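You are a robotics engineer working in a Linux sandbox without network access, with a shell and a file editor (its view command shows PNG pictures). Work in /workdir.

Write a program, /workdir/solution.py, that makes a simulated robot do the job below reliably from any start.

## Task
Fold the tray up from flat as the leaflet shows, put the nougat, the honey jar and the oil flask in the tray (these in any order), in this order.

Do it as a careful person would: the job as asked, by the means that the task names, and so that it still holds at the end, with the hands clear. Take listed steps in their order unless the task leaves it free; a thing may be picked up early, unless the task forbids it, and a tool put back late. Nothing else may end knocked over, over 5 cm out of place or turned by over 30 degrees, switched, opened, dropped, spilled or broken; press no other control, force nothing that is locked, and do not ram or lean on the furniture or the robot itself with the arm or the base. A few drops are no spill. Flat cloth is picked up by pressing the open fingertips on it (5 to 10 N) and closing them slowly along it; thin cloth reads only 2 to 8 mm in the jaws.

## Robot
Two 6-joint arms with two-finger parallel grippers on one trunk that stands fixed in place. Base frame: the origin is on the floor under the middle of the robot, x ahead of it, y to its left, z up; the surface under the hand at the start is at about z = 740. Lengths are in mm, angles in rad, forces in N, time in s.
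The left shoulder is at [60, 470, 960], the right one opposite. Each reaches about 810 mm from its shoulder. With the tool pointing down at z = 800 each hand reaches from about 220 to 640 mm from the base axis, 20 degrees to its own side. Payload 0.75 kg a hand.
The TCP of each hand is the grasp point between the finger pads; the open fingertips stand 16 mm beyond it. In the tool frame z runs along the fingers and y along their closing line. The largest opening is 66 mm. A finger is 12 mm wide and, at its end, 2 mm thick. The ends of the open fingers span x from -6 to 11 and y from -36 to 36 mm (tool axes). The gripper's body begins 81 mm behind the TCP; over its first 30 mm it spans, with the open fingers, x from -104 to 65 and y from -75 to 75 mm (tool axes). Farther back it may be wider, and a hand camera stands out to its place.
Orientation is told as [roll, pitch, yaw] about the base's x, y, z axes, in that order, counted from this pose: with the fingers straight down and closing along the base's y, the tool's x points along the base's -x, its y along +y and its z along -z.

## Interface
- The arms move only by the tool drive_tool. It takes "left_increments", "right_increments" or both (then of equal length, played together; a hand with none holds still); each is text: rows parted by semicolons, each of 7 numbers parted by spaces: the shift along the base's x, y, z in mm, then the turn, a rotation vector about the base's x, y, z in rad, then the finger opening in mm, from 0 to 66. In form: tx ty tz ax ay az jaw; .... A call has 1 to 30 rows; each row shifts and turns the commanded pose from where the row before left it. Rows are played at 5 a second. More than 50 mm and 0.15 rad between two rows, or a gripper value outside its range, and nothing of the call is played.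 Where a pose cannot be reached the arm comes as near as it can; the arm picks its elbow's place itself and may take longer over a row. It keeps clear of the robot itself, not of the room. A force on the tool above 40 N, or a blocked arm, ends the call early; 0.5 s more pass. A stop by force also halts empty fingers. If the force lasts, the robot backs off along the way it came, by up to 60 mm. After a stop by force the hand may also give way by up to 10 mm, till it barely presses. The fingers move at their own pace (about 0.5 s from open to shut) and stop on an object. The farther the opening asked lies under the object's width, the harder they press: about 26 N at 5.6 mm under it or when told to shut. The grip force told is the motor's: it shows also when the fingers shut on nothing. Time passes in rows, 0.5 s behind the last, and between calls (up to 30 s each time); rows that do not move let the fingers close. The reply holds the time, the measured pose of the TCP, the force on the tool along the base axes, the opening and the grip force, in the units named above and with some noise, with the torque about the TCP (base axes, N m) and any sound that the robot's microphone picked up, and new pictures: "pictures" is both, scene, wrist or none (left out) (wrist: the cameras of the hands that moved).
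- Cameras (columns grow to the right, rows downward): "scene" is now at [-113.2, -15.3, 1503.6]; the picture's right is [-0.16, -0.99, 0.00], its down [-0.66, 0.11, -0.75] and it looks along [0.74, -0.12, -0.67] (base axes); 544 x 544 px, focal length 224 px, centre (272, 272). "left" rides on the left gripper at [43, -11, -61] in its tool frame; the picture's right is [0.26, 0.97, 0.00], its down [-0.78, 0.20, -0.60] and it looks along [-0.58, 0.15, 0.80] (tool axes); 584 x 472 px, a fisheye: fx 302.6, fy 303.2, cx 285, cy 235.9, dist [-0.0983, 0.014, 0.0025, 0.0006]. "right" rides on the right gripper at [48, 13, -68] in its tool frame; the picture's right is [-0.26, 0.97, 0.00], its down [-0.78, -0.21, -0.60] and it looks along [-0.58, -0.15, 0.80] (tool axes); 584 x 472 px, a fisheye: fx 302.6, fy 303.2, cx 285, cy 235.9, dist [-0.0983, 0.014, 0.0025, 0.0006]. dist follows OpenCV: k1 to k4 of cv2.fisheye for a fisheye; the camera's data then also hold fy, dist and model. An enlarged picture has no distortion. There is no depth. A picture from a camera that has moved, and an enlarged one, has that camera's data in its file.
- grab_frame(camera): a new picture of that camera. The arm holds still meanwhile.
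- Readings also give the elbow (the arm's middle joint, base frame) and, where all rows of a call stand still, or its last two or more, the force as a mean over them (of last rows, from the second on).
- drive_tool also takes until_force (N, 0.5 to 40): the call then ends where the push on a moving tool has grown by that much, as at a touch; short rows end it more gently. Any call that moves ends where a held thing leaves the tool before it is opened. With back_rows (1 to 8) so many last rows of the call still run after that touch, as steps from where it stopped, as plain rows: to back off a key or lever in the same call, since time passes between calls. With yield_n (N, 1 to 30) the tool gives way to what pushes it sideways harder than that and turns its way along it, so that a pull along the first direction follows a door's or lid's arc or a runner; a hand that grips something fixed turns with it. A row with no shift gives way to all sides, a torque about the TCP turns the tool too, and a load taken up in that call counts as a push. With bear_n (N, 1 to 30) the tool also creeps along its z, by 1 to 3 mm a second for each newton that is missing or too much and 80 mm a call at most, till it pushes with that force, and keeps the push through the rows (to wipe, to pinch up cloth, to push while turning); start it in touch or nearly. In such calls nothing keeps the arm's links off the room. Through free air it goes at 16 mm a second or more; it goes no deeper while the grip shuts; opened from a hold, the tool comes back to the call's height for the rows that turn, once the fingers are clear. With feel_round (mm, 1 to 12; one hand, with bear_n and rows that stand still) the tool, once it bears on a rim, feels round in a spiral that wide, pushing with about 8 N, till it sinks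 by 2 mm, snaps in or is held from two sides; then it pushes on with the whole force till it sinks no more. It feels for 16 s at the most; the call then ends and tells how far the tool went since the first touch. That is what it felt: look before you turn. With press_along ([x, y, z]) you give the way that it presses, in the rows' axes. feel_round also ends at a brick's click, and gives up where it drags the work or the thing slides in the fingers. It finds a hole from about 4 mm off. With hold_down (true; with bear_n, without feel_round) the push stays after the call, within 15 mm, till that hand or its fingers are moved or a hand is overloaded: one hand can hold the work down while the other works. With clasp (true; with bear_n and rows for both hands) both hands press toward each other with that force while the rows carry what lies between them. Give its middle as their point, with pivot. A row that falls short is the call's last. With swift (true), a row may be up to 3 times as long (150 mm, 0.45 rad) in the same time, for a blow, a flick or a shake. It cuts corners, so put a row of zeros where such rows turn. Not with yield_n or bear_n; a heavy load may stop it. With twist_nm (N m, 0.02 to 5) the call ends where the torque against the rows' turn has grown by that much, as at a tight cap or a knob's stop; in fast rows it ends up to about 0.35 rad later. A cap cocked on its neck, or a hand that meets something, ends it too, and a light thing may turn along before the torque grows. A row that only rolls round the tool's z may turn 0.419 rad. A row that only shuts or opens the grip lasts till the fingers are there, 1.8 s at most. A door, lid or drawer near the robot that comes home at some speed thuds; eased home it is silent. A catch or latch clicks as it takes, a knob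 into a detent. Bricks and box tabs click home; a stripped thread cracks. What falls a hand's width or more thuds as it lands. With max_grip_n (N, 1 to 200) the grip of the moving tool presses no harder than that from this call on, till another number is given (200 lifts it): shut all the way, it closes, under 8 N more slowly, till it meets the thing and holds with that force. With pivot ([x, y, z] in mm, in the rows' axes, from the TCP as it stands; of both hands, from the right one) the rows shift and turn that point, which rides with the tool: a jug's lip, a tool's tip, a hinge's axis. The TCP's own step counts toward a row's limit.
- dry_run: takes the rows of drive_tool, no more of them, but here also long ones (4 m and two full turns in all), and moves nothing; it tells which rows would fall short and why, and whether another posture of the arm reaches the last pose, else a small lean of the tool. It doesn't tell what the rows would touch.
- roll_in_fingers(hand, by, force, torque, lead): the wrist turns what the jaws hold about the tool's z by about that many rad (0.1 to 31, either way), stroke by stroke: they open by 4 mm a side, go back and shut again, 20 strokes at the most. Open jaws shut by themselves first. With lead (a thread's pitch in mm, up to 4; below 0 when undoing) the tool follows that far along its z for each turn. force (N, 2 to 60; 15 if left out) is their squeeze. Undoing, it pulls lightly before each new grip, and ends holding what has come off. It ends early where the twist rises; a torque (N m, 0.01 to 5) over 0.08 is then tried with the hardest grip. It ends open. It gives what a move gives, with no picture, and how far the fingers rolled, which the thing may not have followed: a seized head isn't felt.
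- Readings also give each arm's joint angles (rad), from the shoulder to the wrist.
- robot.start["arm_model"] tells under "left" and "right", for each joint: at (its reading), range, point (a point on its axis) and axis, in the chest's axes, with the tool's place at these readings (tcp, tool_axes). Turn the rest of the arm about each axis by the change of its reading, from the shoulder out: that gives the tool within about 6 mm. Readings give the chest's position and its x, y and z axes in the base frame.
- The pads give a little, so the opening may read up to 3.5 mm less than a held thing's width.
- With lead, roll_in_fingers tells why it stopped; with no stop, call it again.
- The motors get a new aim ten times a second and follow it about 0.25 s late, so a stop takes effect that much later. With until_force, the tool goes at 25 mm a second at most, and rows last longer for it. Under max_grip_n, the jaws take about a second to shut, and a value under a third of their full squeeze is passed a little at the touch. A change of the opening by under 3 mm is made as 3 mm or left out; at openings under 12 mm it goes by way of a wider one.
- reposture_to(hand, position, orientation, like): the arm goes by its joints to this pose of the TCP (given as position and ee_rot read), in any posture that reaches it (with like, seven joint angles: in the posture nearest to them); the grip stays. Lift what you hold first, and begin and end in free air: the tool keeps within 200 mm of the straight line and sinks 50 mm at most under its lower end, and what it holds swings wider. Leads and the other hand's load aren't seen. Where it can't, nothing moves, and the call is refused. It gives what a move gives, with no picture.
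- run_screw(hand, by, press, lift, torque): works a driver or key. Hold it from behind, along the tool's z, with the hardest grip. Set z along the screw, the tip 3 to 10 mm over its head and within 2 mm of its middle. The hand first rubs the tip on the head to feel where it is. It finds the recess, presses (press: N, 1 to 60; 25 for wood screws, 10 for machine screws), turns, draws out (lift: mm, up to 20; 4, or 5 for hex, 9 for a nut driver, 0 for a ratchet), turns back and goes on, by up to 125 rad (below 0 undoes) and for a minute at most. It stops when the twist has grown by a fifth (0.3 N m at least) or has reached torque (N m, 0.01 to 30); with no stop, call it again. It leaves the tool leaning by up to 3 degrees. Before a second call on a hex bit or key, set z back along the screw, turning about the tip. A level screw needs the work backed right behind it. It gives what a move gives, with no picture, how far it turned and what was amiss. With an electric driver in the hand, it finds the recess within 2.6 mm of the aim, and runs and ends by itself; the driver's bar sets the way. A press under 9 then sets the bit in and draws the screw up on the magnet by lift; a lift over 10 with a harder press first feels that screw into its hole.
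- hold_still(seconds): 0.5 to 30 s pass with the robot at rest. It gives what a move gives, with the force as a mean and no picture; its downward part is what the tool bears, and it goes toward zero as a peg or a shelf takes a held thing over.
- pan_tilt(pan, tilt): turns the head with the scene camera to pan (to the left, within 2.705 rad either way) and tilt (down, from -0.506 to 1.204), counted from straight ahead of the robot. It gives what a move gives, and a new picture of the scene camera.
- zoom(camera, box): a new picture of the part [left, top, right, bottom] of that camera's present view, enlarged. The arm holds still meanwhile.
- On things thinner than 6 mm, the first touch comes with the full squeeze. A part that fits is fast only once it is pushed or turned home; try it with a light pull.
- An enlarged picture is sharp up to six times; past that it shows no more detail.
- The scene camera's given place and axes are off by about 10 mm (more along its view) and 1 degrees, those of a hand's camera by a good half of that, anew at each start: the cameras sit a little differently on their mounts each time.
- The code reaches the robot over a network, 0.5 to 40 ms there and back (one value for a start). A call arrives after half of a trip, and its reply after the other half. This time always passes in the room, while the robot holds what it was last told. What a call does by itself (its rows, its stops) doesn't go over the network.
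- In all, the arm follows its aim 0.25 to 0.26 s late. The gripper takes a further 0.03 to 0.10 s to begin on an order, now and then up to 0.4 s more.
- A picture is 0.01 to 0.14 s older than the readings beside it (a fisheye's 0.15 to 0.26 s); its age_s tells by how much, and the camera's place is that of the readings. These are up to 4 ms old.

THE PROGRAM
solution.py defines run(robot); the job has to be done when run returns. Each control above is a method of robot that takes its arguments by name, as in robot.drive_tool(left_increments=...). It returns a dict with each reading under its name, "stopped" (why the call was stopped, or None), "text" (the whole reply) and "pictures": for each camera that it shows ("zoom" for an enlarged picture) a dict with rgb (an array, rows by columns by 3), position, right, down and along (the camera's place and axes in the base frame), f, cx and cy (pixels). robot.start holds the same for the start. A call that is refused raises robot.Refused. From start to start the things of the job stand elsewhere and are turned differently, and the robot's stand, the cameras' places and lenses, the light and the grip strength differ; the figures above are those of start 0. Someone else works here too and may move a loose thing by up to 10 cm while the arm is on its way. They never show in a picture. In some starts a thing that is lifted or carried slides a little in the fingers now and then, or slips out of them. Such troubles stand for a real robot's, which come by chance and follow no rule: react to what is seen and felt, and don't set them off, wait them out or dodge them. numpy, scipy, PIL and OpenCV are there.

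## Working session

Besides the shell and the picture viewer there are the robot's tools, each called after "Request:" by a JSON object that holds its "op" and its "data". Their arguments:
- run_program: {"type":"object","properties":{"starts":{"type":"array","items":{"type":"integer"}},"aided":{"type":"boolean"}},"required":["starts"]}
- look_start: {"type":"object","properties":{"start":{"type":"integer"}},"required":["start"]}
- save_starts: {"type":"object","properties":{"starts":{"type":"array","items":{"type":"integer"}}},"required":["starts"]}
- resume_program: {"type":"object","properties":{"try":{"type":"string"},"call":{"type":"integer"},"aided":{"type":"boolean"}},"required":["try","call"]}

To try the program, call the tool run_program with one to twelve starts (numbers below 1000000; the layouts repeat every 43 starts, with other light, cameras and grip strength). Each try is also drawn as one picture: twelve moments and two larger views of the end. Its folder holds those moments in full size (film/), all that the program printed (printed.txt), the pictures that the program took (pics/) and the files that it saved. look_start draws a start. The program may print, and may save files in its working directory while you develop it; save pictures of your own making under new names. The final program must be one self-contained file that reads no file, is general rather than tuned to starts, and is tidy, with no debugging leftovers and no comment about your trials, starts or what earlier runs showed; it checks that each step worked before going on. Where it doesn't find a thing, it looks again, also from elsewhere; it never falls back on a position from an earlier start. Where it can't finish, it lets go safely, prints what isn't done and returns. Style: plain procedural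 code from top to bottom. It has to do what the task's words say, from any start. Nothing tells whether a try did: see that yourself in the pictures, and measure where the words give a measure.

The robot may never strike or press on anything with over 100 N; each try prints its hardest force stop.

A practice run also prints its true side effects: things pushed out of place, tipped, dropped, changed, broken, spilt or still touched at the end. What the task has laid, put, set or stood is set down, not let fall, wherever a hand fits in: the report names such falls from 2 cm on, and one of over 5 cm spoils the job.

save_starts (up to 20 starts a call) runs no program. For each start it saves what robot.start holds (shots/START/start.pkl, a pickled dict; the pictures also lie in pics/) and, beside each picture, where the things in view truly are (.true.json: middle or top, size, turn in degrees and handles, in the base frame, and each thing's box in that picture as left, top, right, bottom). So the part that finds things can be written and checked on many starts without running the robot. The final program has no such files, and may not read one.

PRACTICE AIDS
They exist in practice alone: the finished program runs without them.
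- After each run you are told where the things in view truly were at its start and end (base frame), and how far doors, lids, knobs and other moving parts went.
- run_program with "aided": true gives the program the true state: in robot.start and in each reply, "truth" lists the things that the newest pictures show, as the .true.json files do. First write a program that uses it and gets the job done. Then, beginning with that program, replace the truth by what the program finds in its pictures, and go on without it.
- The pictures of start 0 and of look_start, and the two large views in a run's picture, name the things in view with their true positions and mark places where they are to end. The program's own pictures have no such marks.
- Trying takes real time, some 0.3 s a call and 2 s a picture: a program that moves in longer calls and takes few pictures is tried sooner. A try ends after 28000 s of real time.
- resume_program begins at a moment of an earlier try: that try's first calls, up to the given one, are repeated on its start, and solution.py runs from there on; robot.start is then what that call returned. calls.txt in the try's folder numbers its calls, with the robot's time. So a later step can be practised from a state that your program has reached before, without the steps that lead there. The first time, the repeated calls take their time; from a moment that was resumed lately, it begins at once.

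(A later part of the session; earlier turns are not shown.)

Request:
{"op": "run_program", "data": {"starts": [0,1,2,4,5,6,7,11], "aided": true}}

```text
start 0: the program ran to its end; ended at 944 s after 733 calls; force stops 7, the hardest at 41 N; side effects: none; picture: runs/067_start0/film.png
truly, at the start (base frame, mm): tray middle [376.0, -76.0, 741.0], turned 94.0 degrees; nougat middle [436.0, 253.0, 756.0], turned -86.0 degrees; tray inside top [372.0, -76.0, 743.0], turned 94.0 degrees; honey jar middle [325.0, 243.0, 772.0], turned 64.0 degrees; oil flask middle [496.0, -496.0, 803.0], turned -166.0 degrees; tray right inner wall middle [361.0, 128.0, 741.0], turned to 0.0 degrees (shut 90.0, open 0.0); tray right wall top middle [363.0, 98.0, 741.0], turned to 0.0 degrees (shut 90.0, open 0.0); tray right outer wall middle [365.0, 69.0, 741.0], turned to 0.0 degrees (shut 90.0, open 0.0); tray right back ear middle [274.0, 62.0, 741.0], turned to 0.0 degrees (shut 90.0, open 0.0); tray right front ear middle [457.0, 75.0, 741.0], turned to 0.0 degrees (shut 90.0, open 0.0); tray back wall middle [283.0, -83.0, 741.0], turned to 0.0 degrees (shut 90.0, open 0.0); tray left back ear middle [294.0, -227.0, 741.0], turned to 0.0 degrees (shut 90.0, open 0.0); tray left outer wall middle [386.0, -221.0, 741.0], turned to 0.0 degrees (shut 90.0, open 0.0); tray front wall middle [468.0, -69.0, 741.0], turned to 0.0 degrees (shut 90.0, open 0.0); tray left wall top middle [388.0, -250.0, 741.0], turned to 0.0 degrees (shut 90.0, open 0.0); tray left inner wall middle [390.0, -280.0, 741.0], turned to 0.0 degrees (shut 90.0, open 0.0)
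truly, at the end (base frame, mm): tray middle [380.0, -1.0, 741.0], turned 90.0 degrees; nougat middle [492.0, 497.0, 756.0], turned 1.0 degrees; tray inside top [376.0, -1.0, 743.0], turned 90.0 degrees; honey jar middle [333.0, 495.0, 772.0], turned 109.0 degrees; oil flask middle [496.0, -496.0, 803.0], turned -166.0 degrees; tray front wall middle [452.0, -1.0, 768.0], turned to 77.6 degrees (shut 90.0, open 0.0); tray left front ear middle [423.0, -118.0, 773.0], turned to 86.6 degrees (shut 90.0, open 0.0); tray right inner wall middle [380.0, 127.0, 801.0], turned to 77.2 degrees (shut 90.0, open 0.0); tray right wall top middle [380.0, 150.0, 787.0], turned to 26.7 degrees (shut 90.0, open 0.0); tray left back ear middle [341.0, -117.0, 769.0], turned to 87.9 degrees (shut 90.0, open 0.0); tray right back ear middle [341.0, 115.0, 769.0], turned to 87.5 degrees (shut 90.0, open 0.0); tray left outer wall middle [380.0, -146.0, 742.0], turned to 0.3 degrees (shut 90.0, open 0.0); tray right outer wall middle [380.0, 133.0, 763.0], turned to 52.3 degrees (shut 90.0, open 0.0); tray back wall middle [311.0, -1.0, 768.0], turned to 86.2 degrees (shut 90.0, open 0.0); tray right front ear middle [423.0, 116.0, 773.0], turned to 86.1 degrees (shut 90.0, open 0.0); tray left wall top middle [379.0, -176.0, 742.0], turned to 0.1 degrees (shut 90.0, open 0.0)
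truly, parts that move: tray right inner wall turns from 90 (shut) to 0 (open) degrees: 0 at the start, -0.4 to 130 on the way, 77.2 at the end; tray right wall top turns from 90 (shut) to 0 (open) degrees: 0 at the start, -7.6 to 72 on the way, 26.7 at the end; tray right outer wall turns from 90 (shut) to 0 (open) degrees: 0 at the start, -0.1 to 91.2 on the way, 52.3 at the end; tray right back ear turns from 90 (shut) to 0 (open) degrees: 0 at the start, -23.2 to 149.5 on the way, 87.5 at the end; tray right front ear turns from 90 (shut) to 0 (open) degrees: 0 at the start, -0.1 to 147.4 on the way, 86.1 at the end; tray back wall turns from 90 (shut) to 0 (open) degrees: 0 at the start, 0 to 144.5 on the way, 86.2 at the end; tray left back ear turns from 90 (shut) to 0 (open) degrees: 0 at the start, -23.2 to 150.8 on the way, 87.9 at the end; tray left outer wall turns from 90 (shut) to 0 (open) degrees: 0 at the start, 0 to 0.9 on the way, 0.3 at the end
TROUBLE an end wall does not close
cal 26, parked 96, slid 144, near 235, walls 316, ears 430 | clicks 0 | N=86 F=78 LN=88 LF=86 RN=88 RF=87 Lo=52 Lt=27 Li=77

start 1: the program ran to its end; ended at 1075 s after 835 calls; force stops 0; side effects: none; picture: runs/067_start1/film.png
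truly, at the start (base frame, mm): tray middle [428.0, -88.0, 741.0], turned -65.0 degrees; nougat middle [311.0, 354.0, 756.0], turned -144.0 degrees; tray inside top [432.0, -86.0, 743.0], turned -65.0 degrees; honey jar middle [383.0, 219.0, 772.0], turned 110.0 degrees; oil flask middle [512.0, -384.0, 803.0], turned 175.0 degrees; tray front wall middle [344.0, -128.0, 741.0], turned to 0.0 degrees (shut 90.0, open 0.0); tray right front ear middle [407.0, -258.0, 741.0], turned to 0.0 degrees (shut 90.0, open 0.0); tray right outer wall middle [490.0, -219.0, 741.0], turned to 0.0 degrees (shut 90.0, open 0.0); tray right wall top middle [503.0, -246.0, 741.0], turned to 0.0 degrees (shut 90.0, open 0.0); tray back wall middle [512.0, -48.0, 741.0], turned to 0.0 degrees (shut 90.0, open 0.0); tray right inner wall middle [515.0, -273.0, 741.0], turned to 0.0 degrees (shut 90.0, open 0.0); tray right back ear middle [573.0, -179.0, 741.0], turned to 0.0 degrees (shut 90.0, open 0.0); tray left front ear middle [283.0, 3.0, 741.0], turned to 0.0 degrees (shut 90.0, open 0.0); tray left outer wall middle [366.0, 43.0, 741.0], turned to 0.0 degrees (shut 90.0, open 0.0); tray left inner wall middle [341.0, 97.0, 741.0], turned to 0.0 degrees (shut 90.0, open 0.0); tray left wall top middle [353.0, 70.0, 741.0], turned to 0.0 degrees (shut 90.0, open 0.0)
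truly, at the end (base frame, mm): tray middle [379.0, -5.0, 741.0], turned -89.0 degrees; nougat middle [380.0, 57.0, 759.0], turned 91.0 degrees; tray inside top [383.0, -5.0, 743.0], turned -89.0 degrees; honey jar middle [382.0, -15.0, 775.0], turned 66.0 degrees; oil flask middle [381.0, -74.0, 806.0], turned -109.0 degrees; tray left wall top middle [377.0, 111.0, 795.0], turned to 83.7 degrees (shut 90.0, open 0.0); tray right wall top middle [381.0, -120.0, 795.0], turned to 86.0 degrees (shut 90.0, open 0.0); tray left front ear middle [340.0, 110.0, 767.0], turned to 89.6 degrees (shut 90.0, open 0.0); tray left outer wall middle [377.0, 114.0, 768.0], turned to 89.5 degrees (shut 90.0, open 0.0); tray left inner wall middle [377.0, 107.0, 769.0], turned to 95.5 degrees (shut 90.0, open 0.0); tray right outer wall middle [381.0, -123.0, 768.0], turned to 89.5 degrees (shut 90.0, open 0.0); tray right inner wall middle [381.0, -116.0, 769.0], turned to 93.2 degrees (shut 90.0, open 0.0)
truly, parts that move: tray front wall turns from 90 (shut) to 0 (open) degrees: 0 at the start, 0 to 141.5 on the way, 89.4 at the end; tray right front ear turns from 90 (shut) to 0 (open) degrees: 0 at the start, -14.3 to 147.9 on the way, 89.6 at the end; tray right outer wall turns from 90 (shut) to 0 (open) degrees: 0 at the start, -0.1 to 90.5 on the way, 89.5 at the end; tray right wall top turns from 90 (shut) to 0 (open) degrees: 0 at the start, 0 to 98.7 on the way, 86 at the end; tray back wall turns from 90 (shut) to 0 (open) degrees: 0 at the start, 0 to 130.7 on the way, 90.7 at the end; tray right inner wall turns from 90 (shut) to 0 (open) degrees: 0 at the start, 0 to 111.3 on the way, 93.2 at the end; tray right back ear turns from 90 (shut) to 0 (open) degrees: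 0 at the start, 0 to 149.3 on the way, 89.6 at the end; tray left front ear turns from 90 (shut) to 0 (open) degrees: 0 at the start, -14.3 to 149.9 on the way, 89.6 at the end
cal 26, parked 139, slid 186, near 279, walls 360, ears 471, left 599, folded 719, filled 835 | clicks 4 | N=89 F=91 LN=90 LF=90 RN=90 RF=90 Lo=90 Lt=84 Li=96 Ro=90 Rt=86 Ri=93

start 2: the program ran to its end; ended at 977 s after 754 calls; force stops 7, the hardest at 47 N; side effects: none; picture: runs/067_start2/film.png
truly, at the start (base frame, mm): tray middle [307.0, -103.0, 741.0], turned -84.0 degrees; nougat middle [436.0, 121.0, 756.0], turned -123.0 degrees; tray inside top [311.0, -102.0, 743.0], turned -84.0 degrees; honey jar middle [333.0, 256.0, 772.0], turned 166.0 degrees; oil flask middle [440.0, -324.0, 803.0], turned -95.0 degrees; tray left back ear middle [383.0, 50.0, 741.0], turned to 0.0 degrees (shut 90.0, open 0.0); tray left outer wall middle [292.0, 41.0, 741.0], turned to 0.0 degrees (shut 90.0, open 0.0); tray left wall top middle [289.0, 71.0, 741.0], turned to 0.0 degrees (shut 90.0, open 0.0); tray left inner wall middle [286.0, 100.0, 741.0], turned to 0.0 degrees (shut 90.0, open 0.0); tray left front ear middle [201.0, 32.0, 741.0], turned to 0.0 degrees (shut 90.0, open 0.0); tray back wall middle [399.0, -93.0, 741.0], turned to 0.0 degrees (shut 90.0, open 0.0); tray right outer wall middle [322.0, -247.0, 741.0], turned to 0.0 degrees (shut 90.0, open 0.0); tray right wall top middle [325.0, -277.0, 741.0], turned to 0.0 degrees (shut 90.0, open 0.0); tray right back ear middle [413.0, -237.0, 741.0], turned to 0.0 degrees (shut 90.0, open 0.0); tray front wall middle [214.0, -112.0, 741.0], turned to 0.0 degrees (shut 90.0, open 0.0);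 tray right inner wall middle [328.0, -306.0, 741.0], turned to 0.0 degrees (shut 90.0, open 0.0)
truly, at the end (base frame, mm): tray middle [364.0, -27.0, 741.0], turned -91.0 degrees; nougat middle [506.0, 483.0, 756.0], turned -1.0 degrees; tray inside top [368.0, -27.0, 743.0], turned -91.0 degrees; honey jar middle [345.0, 485.0, 772.0], turned -149.0 degrees; oil flask middle [435.0, -499.0, 803.0], turned -110.0 degrees; tray back wall middle [437.0, -28.0, 767.0], turned to 75.2 degrees (shut 90.0, open 0.0); tray right back ear middle [407.0, -144.0, 774.0], turned to 87.0 degrees (shut 90.0, open 0.0); tray left inner wall middle [366.0, 101.0, 800.0], turned to 76.3 degrees (shut 90.0, open 0.0); tray left wall top middle [366.0, 125.0, 787.0], turned to 28.2 degrees (shut 90.0, open 0.0); tray left front ear middle [326.0, 90.0, 769.0], turned to 87.4 degrees (shut 90.0, open 0.0); tray right front ear middle [324.0, -142.0, 769.0], turned to 87.5 degrees (shut 90.0, open 0.0); tray left outer wall middle [366.0, 108.0, 763.0], turned to 52.3 degrees (shut 90.0, open 0.0); tray right outer wall middle [362.0, -172.0, 742.0], turned to 0.3 degrees (shut 90.0, open 0.0); tray front wall middle [295.0, -26.0, 768.0], turned to 85.3 degrees (shut 90.0, open 0.0); tray left back ear middle [410.0, 90.0, 774.0], turned to 86.2 degrees (shut 90.0, open 0.0); tray right wall top middle [362.0, -202.0, 742.0], turned to -0.0 degrees (shut 90.0, open 0.0)
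truly, parts that move: tray left back ear turns from 90 (shut) to 0 (open) degrees: 0 at the start, 0 to 147.4 on the way, 86.2 at the end; tray left outer wall turns from 90 (shut) to 0 (open) degrees: 0 at the start, -0.1 to 91.3 on the way, 52.3 at the end; tray left wall top turns from 90 (shut) to 0 (open) degrees: 0 at the start, -2.3 to 69.8 on the way, 28.2 at the end; tray left inner wall turns from 90 (shut) to 0 (open) degrees: 0 at the start, -0.1 to 128.9 on the way, 76.3 at the end; tray left front ear turns from 90 (shut) to 0 (open) degrees: 0 at the start, -19.1 to 149.1 on the way, 87.4 at the end; tray back wall turns from 90 (shut) to 0 (open) degrees: 0 at the start, 0 to 128.1 on the way, 75.2 at the end; tray right outer wall turns from 90 (shut) to 0 (open) degrees: 0 at the start, 0 to 0.7 on the way, 0.3 at the end; tray right wall top turns from 90 (shut) to 0 (open) degrees: 0 at the start, 0 to 0 on the way, -0 at the end
TROUBLE an end wall does not close
cal 26, parked 137, slid 184, near 277, walls 360, ears 474 | clicks 0 | N=85 F=75 LN=87 LF=86 RN=88 RF=87 Lo=52 Lt=28 Li=76

start 4: the program ran to its end; ended at 338 s after 296 calls; force stops 0; side effects: none; picture: runs/067_start4/film.png
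truly, at the start (base frame, mm): tray middle [423.0, -60.0, 741.0], turned 125.0 degrees; nougat middle [453.0, 253.0, 756.0], turned -143.0 degrees; tray inside top [420.0, -63.0, 743.0], turned 125.0 degrees; honey jar middle [347.0, 298.0, 772.0], turned 119.0 degrees; oil flask middle [359.0, -361.0, 803.0], turned 106.0 degrees; tray right front ear middle [416.0, 111.0, 741.0], turned to 0.0 degrees (shut 90.0, open 0.0); tray right inner wall middle [306.0, 107.0, 741.0], turned to 0.0 degrees (shut 90.0, open 0.0); tray right wall top middle [323.0, 83.0, 741.0], turned to 0.0 degrees (shut 90.0, open 0.0); tray right outer wall middle [340.0, 59.0, 741.0], turned to 0.0 degrees (shut 90.0, open 0.0); tray right back ear middle [265.0, 6.0, 741.0], turned to 0.0 degrees (shut 90.0, open 0.0); tray back wall middle [347.0, -114.0, 741.0], turned to 0.0 degrees (shut 90.0, open 0.0); tray front wall middle [499.0, -7.0, 741.0], turned to 0.0 degrees (shut 90.0, open 0.0); tray left back ear middle [431.0, -231.0, 741.0], turned to 0.0 degrees (shut 90.0, open 0.0); tray left outer wall middle [506.0, -179.0, 741.0], turned to 0.0 degrees (shut 90.0, open 0.0); tray left wall top middle [523.0, -204.0, 741.0], turned to 0.0 degrees (shut 90.0, open 0.0); tray left inner wall middle [540.0, -228.0, 741.0], turned to 0.0 degrees (shut 90.0, open 0.0)
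truly, at the end (base frame, mm): tray middle [423.0, -60.0, 741.0], turned 125.0 degrees; nougat middle [453.0, 253.0, 756.0], turned -143.0 degrees; tray inside top [420.0, -63.0, 743.0], turned 125.0 degrees; honey jar middle [347.0, 298.0, 772.0], turned 119.0 degrees; oil flask middle [359.0, -496.0, 803.0], turned 93.0 degrees; tray left back ear middle [431.0, -231.0, 741.0], turned to 0.0 degrees (shut 90.0, open 0.0); tray left inner wall middle [540.0, -228.0, 741.0], turned to 0.0 degrees (shut 90.0, open 0.0); tray left wall top middle [523.0, -204.0, 741.0], turned to 0.0 degrees (shut 90.0, open 0.0); tray left outer wall middle [506.0, -179.0, 741.0], turned to 0.0 degrees (shut 90.0, open 0.0); tray back wall middle [347.0, -114.0, 741.0], turned to 0.0 degrees (shut 90.0, open 0.0); tray right inner wall middle [306.0, 107.0, 741.0], turned to 0.0 degrees (shut 90.0, open 0.0); tray right front ear middle [416.0, 111.0, 741.0], turned to 0.0 degrees (shut 90.0, open 0.0); tray right wall top middle [323.0, 83.0, 741.0], turned to 0.0 degrees (shut 90.0, open 0.0); tray right outer wall middle [340.0, 59.0, 741.0], turned to 0.0 degrees (shut 90.0, open 0.0)
truly, parts that move: tray right front ear turns from 90 (shut) to 0 (open) degrees: 0 at the start, 0 to 0 on the way, 0 at the end; tray right inner wall turns from 90 (shut) to 0 (open) degrees: 0 at the start, 0 to 0 on the way, 0 at the end; tray right wall top turns from 90 (shut) to 0 (open) degrees: 0 at the start, 0 to 0 on the way, 0 at the end; tray right outer wall turns from 90 (shut) to 0 (open) degrees: 0 at the start, 0 to 0 on the way, 0 at the end; tray right back ear turns from 90 (shut) to 0 (open) degrees: 0 at the start, 0 to 0 on the way, 0 at the end; tray back wall turns from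 90 (shut) to 0 (open) degrees: 0 at the start, 0 to 0 on the way, 0 at the end; tray front wall turns from 90 (shut) to 0 (open) degrees: 0 at the start, 0 to 0 on the way, 0 at the end; tray left back ear turns from 90 (shut) to 0 (open) degrees: 0 at the start, 0 to 0 on the way, 0 at the end
TROUBLE the nougat is in the way of folding
cal 26 | clicks 0 |

start 5: the program ran to its end; ended at 329 s after 301 calls; force stops 0; side effects: none; picture: runs/067_start5/film.png
truly, at the start (base frame, mm): tray middle [369.0, -102.0, 741.0], turned -130.0 degrees; nougat middle [590.0, 223.0, 756.0], turned -55.0 degrees; tray inside top [372.0, -104.0, 743.0], turned -130.0 degrees; honey jar middle [394.0, 266.0, 772.0], turned -2.0 degrees; oil flask middle [305.0, -344.0, 803.0], turned 137.0 degrees; tray left front ear middle [392.0, 68.0, 741.0], turned to 0.0 degrees (shut 90.0, open 0.0); tray right back ear middle [346.0, -272.0, 741.0], turned to 0.0 degrees (shut 90.0, open 0.0); tray right outer wall middle [276.0, -213.0, 741.0], turned to 0.0 degrees (shut 90.0, open 0.0); tray back wall middle [441.0, -162.0, 741.0], turned to 0.0 degrees (shut 90.0, open 0.0); tray right wall top middle [257.0, -236.0, 741.0], turned to 0.0 degrees (shut 90.0, open 0.0); tray front wall middle [298.0, -42.0, 741.0], turned to 0.0 degrees (shut 90.0, open 0.0); tray right inner wall middle [238.0, -258.0, 741.0], turned to 0.0 degrees (shut 90.0, open 0.0); tray left outer wall middle [463.0, 9.0, 741.0], turned to 0.0 degrees (shut 90.0, open 0.0); tray left wall top middle [482.0, 32.0, 741.0], turned to 0.0 degrees (shut 90.0, open 0.0); tray left inner wall middle [501.0, 54.0, 741.0], turned to 0.0 degrees (shut 90.0, open 0.0); tray right front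 ear middle [206.0, -153.0, 741.0], turned to 0.0 degrees (shut 90.0, open 0.0)
truly, at the end (base frame, mm): tray middle [369.0, -102.0, 741.0], turned -130.0 degrees; nougat middle [590.0, 223.0, 756.0], turned -55.0 degrees; tray inside top [372.0, -104.0, 743.0], turned -130.0 degrees; honey jar middle [394.0, 266.0, 772.0], turned -2.0 degrees; oil flask middle [339.0, -484.0, 803.0], turned 105.0 degrees; tray right back ear middle [346.0, -272.0, 741.0], turned to 0.0 degrees (shut 90.0, open 0.0); tray right inner wall middle [238.0, -258.0, 741.0], turned to 0.0 degrees (shut 90.0, open 0.0); tray right wall top middle [257.0, -236.0, 741.0], turned to 0.0 degrees (shut 90.0, open 0.0); tray right outer wall middle [276.0, -213.0, 741.0], turned to 0.0 degrees (shut 90.0, open 0.0); tray back wall middle [441.0, -162.0, 741.0], turned to 0.0 degrees (shut 90.0, open 0.0); tray right front ear middle [206.0, -153.0, 741.0], turned to 0.0 degrees (shut 90.0, open 0.0)
truly, parts that move: tray left front ear turns from 90 (shut) to 0 (open) degrees: 0 at the start, 0 to 0 on the way, 0 at the end; tray right back ear turns from 90 (shut) to 0 (open) degrees: 0 at the start, 0 to 0 on the way, 0 at the end; tray right outer wall turns from 90 (shut) to 0 (open) degrees: 0 at the start, 0 to 0 on the way, 0 at the end; tray back wall turns from 90 (shut) to 0 (open) degrees: 0 at the start, 0 to 0 on the way, 0 at the end; tray right wall top turns from 90 (shut) to 0 (open) degrees: 0 at the start, 0 to 0 on the way, 0 at the end; tray front wall turns from 90 (shut) to 0 (open) degrees: 0 at the start, 0 to 0 on the way, 0 at the end; tray right inner wall turns from 90 (shut) to 0 (open) degrees: 0 at the start, 0 to 0 on the way, 0 at the end; tray left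 outer wall turns from 90 (shut) to 0 (open) degrees: 0 at the start, 0 to 0 on the way, 0 at the end
TROUBLE the nougat is in the way of folding
cal 26 | clicks 0 |

start 6: the program ran to its end; ended at 920 s after 707 calls; force stops 5, the hardest at 40 N; side effects: none; picture: runs/067_start6/film.png
truly, at the start (base frame, mm): tray middle [332.0, -6.0, 741.0], turned -112.0 degrees; nougat middle [577.0, 190.0, 756.0], turned -21.0 degrees; tray inside top [336.0, -7.0, 743.0], turned -112.0 degrees; honey jar middle [469.0, 453.0, 772.0], turned -178.0 degrees; oil flask middle [419.0, -311.0, 803.0], turned -144.0 degrees; tray right back ear middle [365.0, -174.0, 741.0], turned to 0.0 degrees (shut 90.0, open 0.0); tray right outer wall middle [279.0, -141.0, 741.0], turned to 0.0 degrees (shut 90.0, open 0.0); tray back wall middle [419.0, -40.0, 741.0], turned to 0.0 degrees (shut 90.0, open 0.0); tray right wall top middle [268.0, -169.0, 741.0], turned to 0.0 degrees (shut 90.0, open 0.0); tray right inner wall middle [257.0, -196.0, 741.0], turned to 0.0 degrees (shut 90.0, open 0.0); tray left front ear middle [300.0, 162.0, 741.0], turned to 0.0 degrees (shut 90.0, open 0.0); tray left outer wall middle [386.0, 129.0, 741.0], turned to 0.0 degrees (shut 90.0, open 0.0); tray left wall top middle [397.0, 157.0, 741.0], turned to 0.0 degrees (shut 90.0, open 0.0); tray right front ear middle [194.0, -107.0, 741.0], turned to 0.0 degrees (shut 90.0, open 0.0); tray left inner wall middle [407.0, 184.0, 741.0], turned to 0.0 degrees (shut 90.0, open 0.0); tray front wall middle [246.0, 28.0, 741.0], turned to 0.0 degrees (shut 90.0, open 0.0)
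truly, at the end (base frame, mm): tray middle [375.0, -13.0, 741.0], turned -92.0 degrees; nougat middle [605.0, 512.0, 756.0], turned 0.0 degrees; tray inside top [379.0, -13.0, 743.0], turned -92.0 degrees; honey jar middle [469.0, 453.0, 772.0], turned -178.0 degrees; oil flask middle [422.0, -492.0, 803.0], turned -174.0 degrees; tray back wall middle [448.0, -15.0, 768.0], turned to 77.6 degrees (shut 90.0, open 0.0); tray right back ear middle [415.0, -131.0, 773.0], turned to 86.8 degrees (shut 90.0, open 0.0); tray left inner wall middle [379.0, 117.0, 802.0], turned to 76.0 degrees (shut 90.0, open 0.0); tray left wall top middle [380.0, 139.0, 787.0], turned to 24.4 degrees (shut 90.0, open 0.0); tray right front ear middle [333.0, -130.0, 769.0], turned to 82.7 degrees (shut 90.0, open 0.0); tray left front ear middle [339.0, 105.0, 769.0], turned to 86.7 degrees (shut 90.0, open 0.0); tray right outer wall middle [371.0, -158.0, 742.0], turned to 0.0 degrees (shut 90.0, open 0.0); tray left outer wall middle [379.0, 122.0, 762.0], turned to 51.8 degrees (shut 90.0, open 0.0); tray front wall middle [307.0, -11.0, 768.0], turned to 85.0 degrees (shut 90.0, open 0.0); tray left back ear middle [422.0, 103.0, 773.0], turned to 86.6 degrees (shut 90.0, open 0.0); tray right wall top middle [371.0, -188.0, 742.0], turned to 0.2 degrees (shut 90.0, open 0.0)
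truly, parts that move: tray right back ear turns from 90 (shut) to 0 (open) degrees: 0 at the start, -0.2 to 148.2 on the way, 86.8 at the end; tray right outer wall turns from 90 (shut) to 0 (open) degrees: 0 at the start, 0 to 0.9 on the way, 0 at the end; tray back wall turns from 90 (shut) to 0 (open) degrees: 0 at the start, 0 to 132.4 on the way, 77.6 at the end; tray right wall top turns from 90 (shut) to 0 (open) degrees: 0 at the start, 0 to 0.3 on the way, 0.2 at the end; tray right inner wall turns from 90 (shut) to 0 (open) degrees: 0 at the start, -0.1 to 0 on the way, -0.1 at the end; tray left front ear turns from 90 (shut) to 0 (open) degrees: 0 at the start, -18.8 to 148 on the way, 86.7 at the end; tray left outer wall turns from 90 (shut) to 0 (open) degrees: 0 at the start, -0.1 to 90.6 on the way, 51.8 at the end; tray left wall top turns from 90 (shut) to 0 (open) degrees: 0 at the start, -4 to 81.3 on the way, 24.4 at the end
TROUBLE an end wall does not close
cal 26, parked 97, slid 144, near 228, walls 323, ears 431 | clicks 0 | N=85 F=78 LN=87 LF=87 RN=83 RF=87 Lo=52 Lt=24 Li=76

start 7: the program ran to its end; ended at 1055 s after 823 calls; force stops 0; side effects: none; picture: runs/067_start7/film.png
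truly, at the start (base frame, mm): tray middle [347.0, -92.0, 741.0], turned 117.0 degrees; nougat middle [628.0, 173.0, 756.0], turned -16.0 degrees; tray inside top [343.0, -94.0, 743.0], turned 117.0 degrees; honey jar middle [304.0, 237.0, 772.0], turned -128.0 degrees; oil flask middle [537.0, -399.0, 803.0], turned 145.0 degrees; tray right front ear middle [362.0, 78.0, 741.0], turned to 0.0 degrees (shut 90.0, open 0.0); tray right outer wall middle [280.0, 37.0, 741.0], turned to 0.0 degrees (shut 90.0, open 0.0); tray right wall top middle [267.0, 63.0, 741.0], turned to 0.0 degrees (shut 90.0, open 0.0); tray right inner wall middle [253.0, 89.0, 741.0], turned to 0.0 degrees (shut 90.0, open 0.0); tray left back ear middle [331.0, -263.0, 741.0], turned to 0.0 degrees (shut 90.0, open 0.0); tray left outer wall middle [413.0, -221.0, 741.0], turned to 0.0 degrees (shut 90.0, open 0.0); tray left wall top middle [427.0, -248.0, 741.0], turned to 0.0 degrees (shut 90.0, open 0.0); tray front wall middle [430.0, -50.0, 741.0], turned to 0.0 degrees (shut 90.0, open 0.0); tray left inner wall middle [440.0, -274.0, 741.0], turned to 0.0 degrees (shut 90.0, open 0.0); tray back wall middle [264.0, -135.0, 741.0], turned to 0.0 degrees (shut 90.0, open 0.0); tray right back ear middle [199.0, -6.0, 741.0], turned to 0.0 degrees (shut 90.0, open 0.0)
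truly, at the end (base frame, mm): tray middle [381.0, -2.0, 741.0], turned 92.0 degrees; nougat middle [381.0, 56.0, 759.0], turned -88.0 degrees; tray inside top [377.0, -2.0, 743.0], turned 92.0 degrees; honey jar middle [386.0, -17.0, 775.0], turned 160.0 degrees; oil flask middle [387.0, -77.0, 806.0], turned -137.0 degrees; tray right wall top middle [377.0, 113.0, 795.0], turned to 84.8 degrees (shut 90.0, open 0.0); tray left wall top middle [384.0, -117.0, 795.0], turned to 85.4 degrees (shut 90.0, open 0.0); tray right outer wall middle [377.0, 117.0, 768.0], turned to 89.5 degrees (shut 90.0, open 0.0); tray right back ear middle [340.0, 112.0, 767.0], turned to 89.6 degrees (shut 90.0, open 0.0); tray right inner wall middle [377.0, 110.0, 769.0], turned to 94.4 degrees (shut 90.0, open 0.0); tray left outer wall middle [384.0, -120.0, 768.0], turned to 89.5 degrees (shut 90.0, open 0.0); tray left inner wall middle [384.0, -113.0, 769.0], turned to 93.8 degrees (shut 90.0, open 0.0)
truly, parts that move: tray right front ear turns from 90 (shut) to 0 (open) degrees: 0 at the start, -1 to 148.1 on the way, 89.6 at the end; tray right outer wall turns from 90 (shut) to 0 (open) degrees: 0 at the start, -0.1 to 90.5 on the way, 89.5 at the end; tray right wall top turns from 90 (shut) to 0 (open) degrees: 0 at the start, -0.5 to 98.5 on the way, 84.8 at the end; tray right inner wall turns from 90 (shut) to 0 (open) degrees: 0 at the start, 0 to 111.4 on the way, 94.4 at the end; tray left back ear turns from 90 (shut) to 0 (open) degrees: 0 at the start, -18.5 to 148.1 on the way, 89.6 at the end; tray left outer wall turns from 90 (shut) to 0 (open) degrees: 0 at the start, -0.1 to 90.5 on the way, 89.5 at the end; tray left wall top turns from 90 (shut) to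 0 (open) degrees: 0 at the start, 0 to 98.9 on the way, 85.4 at the end; tray front wall turns from 90 (shut) to 0 (open) degrees: 0 at the start, 0 to 134.6 on the way, 90.7 at the end
cal 26, parked 102, slid 174, near 263, walls 350, ears 459, left 583, folded 703, filled 823 | clicks 4 | N=89 F=91 LN=90 LF=90 RN=90 RF=90 Lo=90 Lt=85 Li=94 Ro=90 Rt=85 Ri=94

start 11: the program ran to its end; ended at 980 s after 777 calls; force stops 11, the hardest at 52 N; side effects: none; picture: runs/067_start11/film.png
truly, at the start (base frame, mm): tray middle [507.0, 13.0, 741.0], turned 80.0 degrees; nougat middle [339.0, 291.0, 756.0], turned 76.0 degrees; tray inside top [503.0, 14.0, 743.0], turned 80.0 degrees; honey jar middle [396.0, 194.0, 772.0], turned -87.0 degrees; oil flask middle [294.0, -365.0, 803.0], turned -28.0 degrees; tray left back ear middle [392.0, -113.0, 741.0], turned to 0.0 degrees (shut 90.0, open 0.0); tray left wall top middle [477.0, -159.0, 741.0], turned to 0.0 degrees (shut 90.0, open 0.0); tray left outer wall middle [482.0, -129.0, 741.0], turned to 0.0 degrees (shut 90.0, open 0.0); tray left inner wall middle [472.0, -188.0, 741.0], turned to 0.0 degrees (shut 90.0, open 0.0); tray back wall middle [416.0, 30.0, 741.0], turned to 0.0 degrees (shut 90.0, open 0.0); tray left front ear middle [573.0, -145.0, 741.0], turned to 0.0 degrees (shut 90.0, open 0.0); tray front wall middle [599.0, -3.0, 741.0], turned to 0.0 degrees (shut 90.0, open 0.0); tray right back ear middle [442.0, 172.0, 741.0], turned to 0.0 degrees (shut 90.0, open 0.0); tray right outer wall middle [533.0, 156.0, 741.0], turned to 0.0 degrees (shut 90.0, open 0.0); tray right wall top middle [538.0, 186.0, 741.0], turned to 0.0 degrees (shut 90.0, open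 0.0); tray right front ear middle [623.0, 140.0, 741.0], turned to 0.0 degrees (shut 90.0, open 0.0)
truly, at the end (base frame, mm): tray middle [398.0, -18.0, 741.0], turned 82.0 degrees; nougat middle [563.0, 494.0, 756.0], turned -180.0 degrees; tray inside top [394.0, -17.0, 743.0], turned 82.0 degrees; honey jar middle [402.0, 493.0, 772.0], turned -42.0 degrees; oil flask middle [344.0, -490.0, 803.0], turned -57.0 degrees; tray front wall middle [470.0, -28.0, 767.0], turned to 75.1 degrees (shut 90.0, open 0.0); tray left front ear middle [426.0, -139.0, 774.0], turned to 86.1 degrees (shut 90.0, open 0.0); tray right inner wall middle [415.0, 109.0, 801.0], turned to 75.6 degrees (shut 90.0, open 0.0); tray right wall top middle [418.0, 133.0, 787.0], turned to 28.1 degrees (shut 90.0, open 0.0); tray left back ear middle [342.0, -127.0, 770.0], turned to 87.6 degrees (shut 90.0, open 0.0); tray right back ear middle [374.0, 103.0, 770.0], turned to 86.8 degrees (shut 90.0, open 0.0); tray left outer wall middle [378.0, -161.0, 742.0], turned to 0.3 degrees (shut 90.0, open 0.0); tray right outer wall middle [416.0, 116.0, 763.0], turned to 52.1 degrees (shut 90.0, open 0.0); tray back wall middle [329.0, -8.0, 768.0], turned to 83.7 degrees (shut 90.0, open 0.0); tray right front ear middle [458.0, 92.0, 774.0], turned to 86.3 degrees (shut 90.0, open 0.0); tray left wall top middle [374.0, -191.0, 742.0], turned to -0.1 degrees (shut 90.0, open 0.0)
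truly, parts that move: tray left back ear turns from 90 (shut) to 0 (open) degrees: 0 at the start, -12.7 to 149.9 on the way, 87.6 at the end; tray left wall top turns from 90 (shut) to 0 (open) degrees: 0 at the start, -0.1 to 0 on the way, -0.1 at the end; tray left outer wall turns from 90 (shut) to 0 (open) degrees: 0 at the start, 0 to 1 on the way, 0.3 at the end; tray left inner wall turns from 90 (shut) to 0 (open) degrees: 0 at the start, -0.1 to 0 on the way, -0.1 at the end; tray back wall turns from 90 (shut) to 0 (open) degrees: 0 at the start, 0 to 140.7 on the way, 83.7 at the end; tray left front ear turns from 90 (shut) to 0 (open) degrees: 0 at the start, 0 to 147.6 on the way, 86.1 at the end; tray front wall turns from 90 (shut) to 0 (open) degrees: 0 at the start, 0 to 128.6 on the way, 75.1 at the end; tray right back ear turns from 90 (shut) to 0 (open) degrees: 0 at the start, -12.7 to 149.7 on the way, 86.8 at the end
TROUBLE an end wall does not close
cal 26, parked 131, slid 191, near 283, walls 377, ears 489 | clicks 0 | N=84 F=75 LN=87 LF=86 RN=88 RF=86 Lo=52 Lt=28 Li=76
```

```bash
cd /workdir; for s in 0 2 6 11 1; do echo == $s; sed -n '/CHECKPOINT ears/,$p' runs/067_start$s/states.txt | grep -v '^  #' | head -8 | cut -c1-150; done; grep -n "roll_end" runs/067_start0/log.txt | head -18 | cut -c1-140
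```

```text
== 0
CHECKPOINT ears 430
held #455 t581 tip [-41 -66  29] F [ 5 -6 21] w 2.0 F=92 | tray 388 0 92 
loose #479 t610   | tray 388 -1 92 
loose #502 t639  Li=5 | tray 387 -1 92 
shape [48.  1.  8.] : #518 t671  LF=90 Lo=48 Lt=1 Li=7 | tray 387 -2 92 
iron #533 t685 tip [102   2  44] F [-6 -5  8] w 54.0 LN=90 Lo=89 Lt=72 Li=82 | tray 387 -2 92 
roll 152 #538 t691 tip [111   5  14] F [4 4 3] w 25.6 Lo=88 Li=90 | tray 383 2 92 
tilt 6 g26 #542 t697 tip [122   5  13] F [7 5 6] w 10.0 Lo=90 Lt=67 Li=113 Ro=1 | tray 384 0 92 
== 2
CHECKPOINT ears 474
held #499 t636 tip [-41 -64  28] F [ 6 -5 24] w 2.1 F=92 | tray 384 -13 90 
loose #525 t667  Li=9 | tray 384 -14 90 
shape [47.  3.  9.] : #540 t698  LF=90 Lo=47 Lt=1 Li=11 | tray 384 -14 90 
iron #558 t714 tip [98  5 44] F [-4 -4  6] w 54.6 LN=90 Lo=90 Lt=70 Li=71 | tray 383 -15 90 
roll 152 #563 t720 tip [109   6  14] F [7 6 4] w 26.0 Li=90 | tray 381 -12 89 
tilt 6 g21 #567 t726 tip [119   6  13] F [9 7 5] w 10.1 Lt=67 Li=113 | tray 381 -16 90 
tilt 9 g21 #570 t729 tip [120   8  11] F [10  7  4] w 10.4 Lt=64 Li=115 | tray 380 -14 90 
== 6
CHECKPOINT ears 431
held #455 t596 tip [-42 -66  30] F [ 5 -6 23] w 2.0 F=92 | tray 384 -9 90 
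loose #481 t628  Li=6 | tray 384 -9 90 
shape [48.  2.  9.] : #497 t659  LF=90 Lo=48 Lt=1 Li=9 | tray 383 -10 90 
iron #511 t672 tip [101  -1  49] F [ 0 -3  9] w 54.4 LN=89 Lo=87 Lt=81 Li=47 | tray 383 -10 89 
roll 152 #516 t678 tip [109   0  19] F [7 4 5] w 25.6 Lo=88 Lt=78 Li=81 | tray 381 -9 89 
tilt 6 g28 #520 t684 tip [121  -1  17] F [5 4 4] w 9.6 Lo=90 Lt=69 Li=111 Ro=1 | tray 382 -10 90 
tilt 9 g28 #523 t688 tip [122   1  16] F [8 7 4] w 9.6  | tray 380 -9 90 
== 11
CHECKPOINT ears 489
held #514 t640 tip [-39 -65  29] F [ 5 -3 22] w 2.0 F=92 | tray 400 -8 85 
loose #537 t668  Li=7 | tray 399 -9 85 
shape [47.  2.  9.] : #552 t697  LF=90 Lo=48 Lt=1 Li=9 | tray 399 -10 85 
iron #571 t714 tip [100   5  41] F [-4 -4  6] w 54.9 LN=89 Lo=88 Lt=73 Li=77 | tray 399 -10 85 
roll 152 #576 t720 tip [108   6  12] F [5 5 2] w 27.4 Lt=70 Li=90 | tray 398 -9 85 
tilt 6 g26 #580 t726 tip [119   5  12] F [6 6 3] w 9.8 LN=90 Lo=90 Li=111 Ro=1 | tray 398 -10 85 
tilt 9 g26 #583 t729 tip [121   6  11] F [7 9 4] w 10.1 Lt=68 Li=112 | tray 397 -10 85 
== 1
CHECKPOINT ears 471
held #495 t635 tip [-42 -66  30] F [ 1  0 19] w 1.9 F=92 | tray 381 -6 90 
loose #517 t664  Li=8 | tray 381 -7 90 
shape [47.  3.  9.] : #532 t693  LF=90 Lo=48 Lt=1 Li=10 | tray 381 -7 90 
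iron #551 t710 tip [101   0  51] F [-4 -6 13] w 54.3 N=84 LN=89 Lo=86 Lt=83 Li=35 | tray 381 -7 90 
roll 152 #556 t717 tip [107  11  16] F [4 3 4] w 26.2 N=86 LN=90 Lo=89 Lt=97 Li=61 | tray 381 -7 90 
tilt 6 g33 #560 t722 tip [118  10  15] F [6 6 7] w 9.5 Lo=90 Lt=71 Li=110 Ro=1 | tray 381 -9 90 
tilt 9 g34 #563 t726 tip [120  10  13] F [9 7 8] w 9.9 Lt=80 Li=100 | tray 380 -7 90 
548:519 roll_end l n8 aim 205 0 75 err -0.2 -0.6 1.1 rot -0.1 -0.2 -0.4 F 0 0 0 | 1 3 2 jaw 54 52.8 0 
549:520 roll_end l n6 aim 141 0 76 err 1.0 -0.6 0.3 rot -0.2 0.2 0.5 F 0 0 0 | 4 5 1 jaw 54 52.8 0 
550:521 roll_end l n3 aim 113 0 76 err 1.3 -1.4 -0.5 rot 0.2 -0.2 0.1 F 0 0 0 | 6 4 2 jaw 54 52.4 0 
551:522 roll_end l n1 aim 113 0 76 err 1.2 -1.3 -0.5 rot 0.2 -0.2 0.1 F 0 0 0 | 0 -4 -3 jaw 54 52.4 0 
552:523 roll_end l n1 aim 104 -0 69 err 0.6 -1.6 2.7 rot -0.3 0.1 -0.0 F 0 0 0 | 7 5 6 jaw 54 52.4 0 
553:524 roll_end l n1 aim 104 0 69 err -1.2 -1.6 1.1 rot -0.4 0.3 0.1 F 0 0 0 | 6 3 7 jaw 54 52.8 0 
554:525 roll_end l n1 aim 104 0 69 err -1.3 -1.6 0.8 rot -0.3 0.3 0.3 F 0 0 0 | 3 0 7 jaw 54 52.8 1 
555:526 roll_end l n1 aim 104 -0 69 err 0.7 -0.1 -0.1 rot 0.3 -0.2 0.1 F 0 0 0 | 2 -0 6 jaw 54 52.8 0 
556:527 roll_end l n1 aim 101 0 61 err -1.4 -0.0 1.1 rot -0.3 0.2 -0.2 F 0 0 0 | 5 2 7 jaw 54 52.8 1 
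557:528 roll_end l n1 aim 101 0 56 err -2.5 0.1 3.1 rot -0.2 0.5 -0.4 F 0 0 0 | 1 -1 10 jaw 54 52.8 0 
558:529 roll_end l n1 aim 101 0 56 err -2.4 -0.0 1.9 rot -0.3 0.4 0.0 F 0 0 0 | -1 -2 11 jaw 54 53.6 2 
559:530 roll_end l n1 aim 101 0 56 err -2.1 -0.1 0.9 rot -0.3 0.2 0.1 F 0 0 0 | -1 -1 12 jaw 54 53.6 2 
560:531 roll_end l n1 aim 101 0 56 err -1.6 -0.1 0.5 rot 0.2 0.3 0.3 F 0 0 0 | -1 1 11 jaw 54 54.4 4 
561:532 roll_end l n6 aim 101 0 50 err 0.6 1.8 -6.0 rot 0.3 -0.4 -0.4 F 0 0 -4 0 0 0| -6 -5 8 jaw 54 54.0 3 
563:534 roll_end l n5 aim 109 0 41 err 4.0 6.9 -9.3 rot 1.0 -1.3 -1.0 F 0 0 0 | 4 5 3 jaw 30 30.0 1 
564:535 roll_end l n4 aim 105 0 35 err 4.2 6.2 -9.0 rot 0.7 -1.2 -1.0 F 0 0 0 | 3 3 2 jaw 30 30.4 0 
565:536 roll_end l n4 aim 105 0 29 err 3.9 5.9 -8.1 rot 1.0 -1.6 -1.1 F 0 0 0 | 5 5 3 jaw 30 30.4 1 
566:537 roll_end l n4 aim 106 0 22 err 5.0 5.4 -8.5 rot 1.1 -1.3 -0.8 F 0 0 0 | 4 4 3 jaw 27 25.6 1 
```

```bash
cd /workdir; for s in 4 5; do echo == $s; grep -E "spot oil|plan|> (set|took)|search" runs/067_start$s/log.txt | head -14 | cut -c1-170; done
```

```text
== 4
2 search scene [  0.8 408.  -52.    2.2]
5 search left [  0.7 420.  -72.    2.2]
9 search right [  0.7 424.  -68.    2.2]
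28 search scene [  0.9 420.  -56.    2.2]
30 spot oil flask scene 0.67 [ 358. -356.] 0 [np.float64(0.67), np.float64(0.65), np.float64(0.53)]
35 spot oil flask right 0.69 [ 359. -357.] 0 [np.float64(0.61), np.float64(0.42)]
35 plan oil flask namespace(hand='right', yaw=15, lean=10, place=array([ 360., -490.,   58.]), last_yaw=0)
43 > took g23.3 #43 t59 tip [-211  226   57] F [0 3 3] w 38.3  | tray 423 -60 125 
56 > set True #56 t70 tip [-321  302   57] F [ 0  1 -6] w 38.3  | tray 423 -60 125 
60 search scene [  0.9 420.  -56.    2.2]
62 spot oil flask scene 0.7 [ 358. -490.] 0 [np.float64(0.69), np.float64(0.7), np.float64(0.66)]
66 spot oil flask right 0.69 [ 362. -491.] 0 [np.float64(0.63), np.float64(0.51), np.float64(0.5)]
66 plan oil flask namespace(hand='right', yaw=0, lean=10, place=array([ 360., -490.,   58.]), last_yaw=0)
72 > took g22.8 #72 t93 tip [-322  300   57] F [-1  0  2] w 38.3  | tray 423 -60 125 
== 5
2 search scene [  0.8 384.  -96.    0.9]
5 search left [  0.6 360.  -96.    0.9]
9 search right [   0.6  376.  -100.     0.8]
28 search scene [   0.8  376.  -108.     0.8]
30 spot oil flask scene 0.67 [ 306. -348.] 0 [np.float64(0.65), np.float64(0.67), np.float64(0.63)]
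35 spot oil flask right 0.66 [ 307. -349.] 0 [np.float64(0.6), np.float64(0.4)]
35 plan oil flask namespace(hand='right', yaw=30, lean=10, place=array([ 340., -490.,   58.]), last_yaw=0)
44 > took g25.7 #44 t58 tip [-227 -105   57] F [-1  1  2] w 38.0  | tray 369 -102 50 
57 > set True #57 t70 tip [-311 -224   58] F [ 1 -1 -8] w 38.0  | tray 369 -102 50 
61 search scene [   0.8  376.  -108.     0.8]
63 spot oil flask scene 0.69 [ 342. -490.] 0 [np.float64(0.68), np.float64(0.69), np.float64(0.66)]
67 spot oil flask right 0.7 [ 342. -491.] 0 [np.float64(0.64), np.float64(0.51), np.float64(0.51)]
67 plan oil flask namespace(hand='right', yaw=0, lean=10, place=array([ 340., -490.,   58.]), last_yaw=0)
74 > took g26.2 #74 t91 tip [-310 -225   56] F [ 1 -1  2] w 38.2  | tray 369 -102 50 
```

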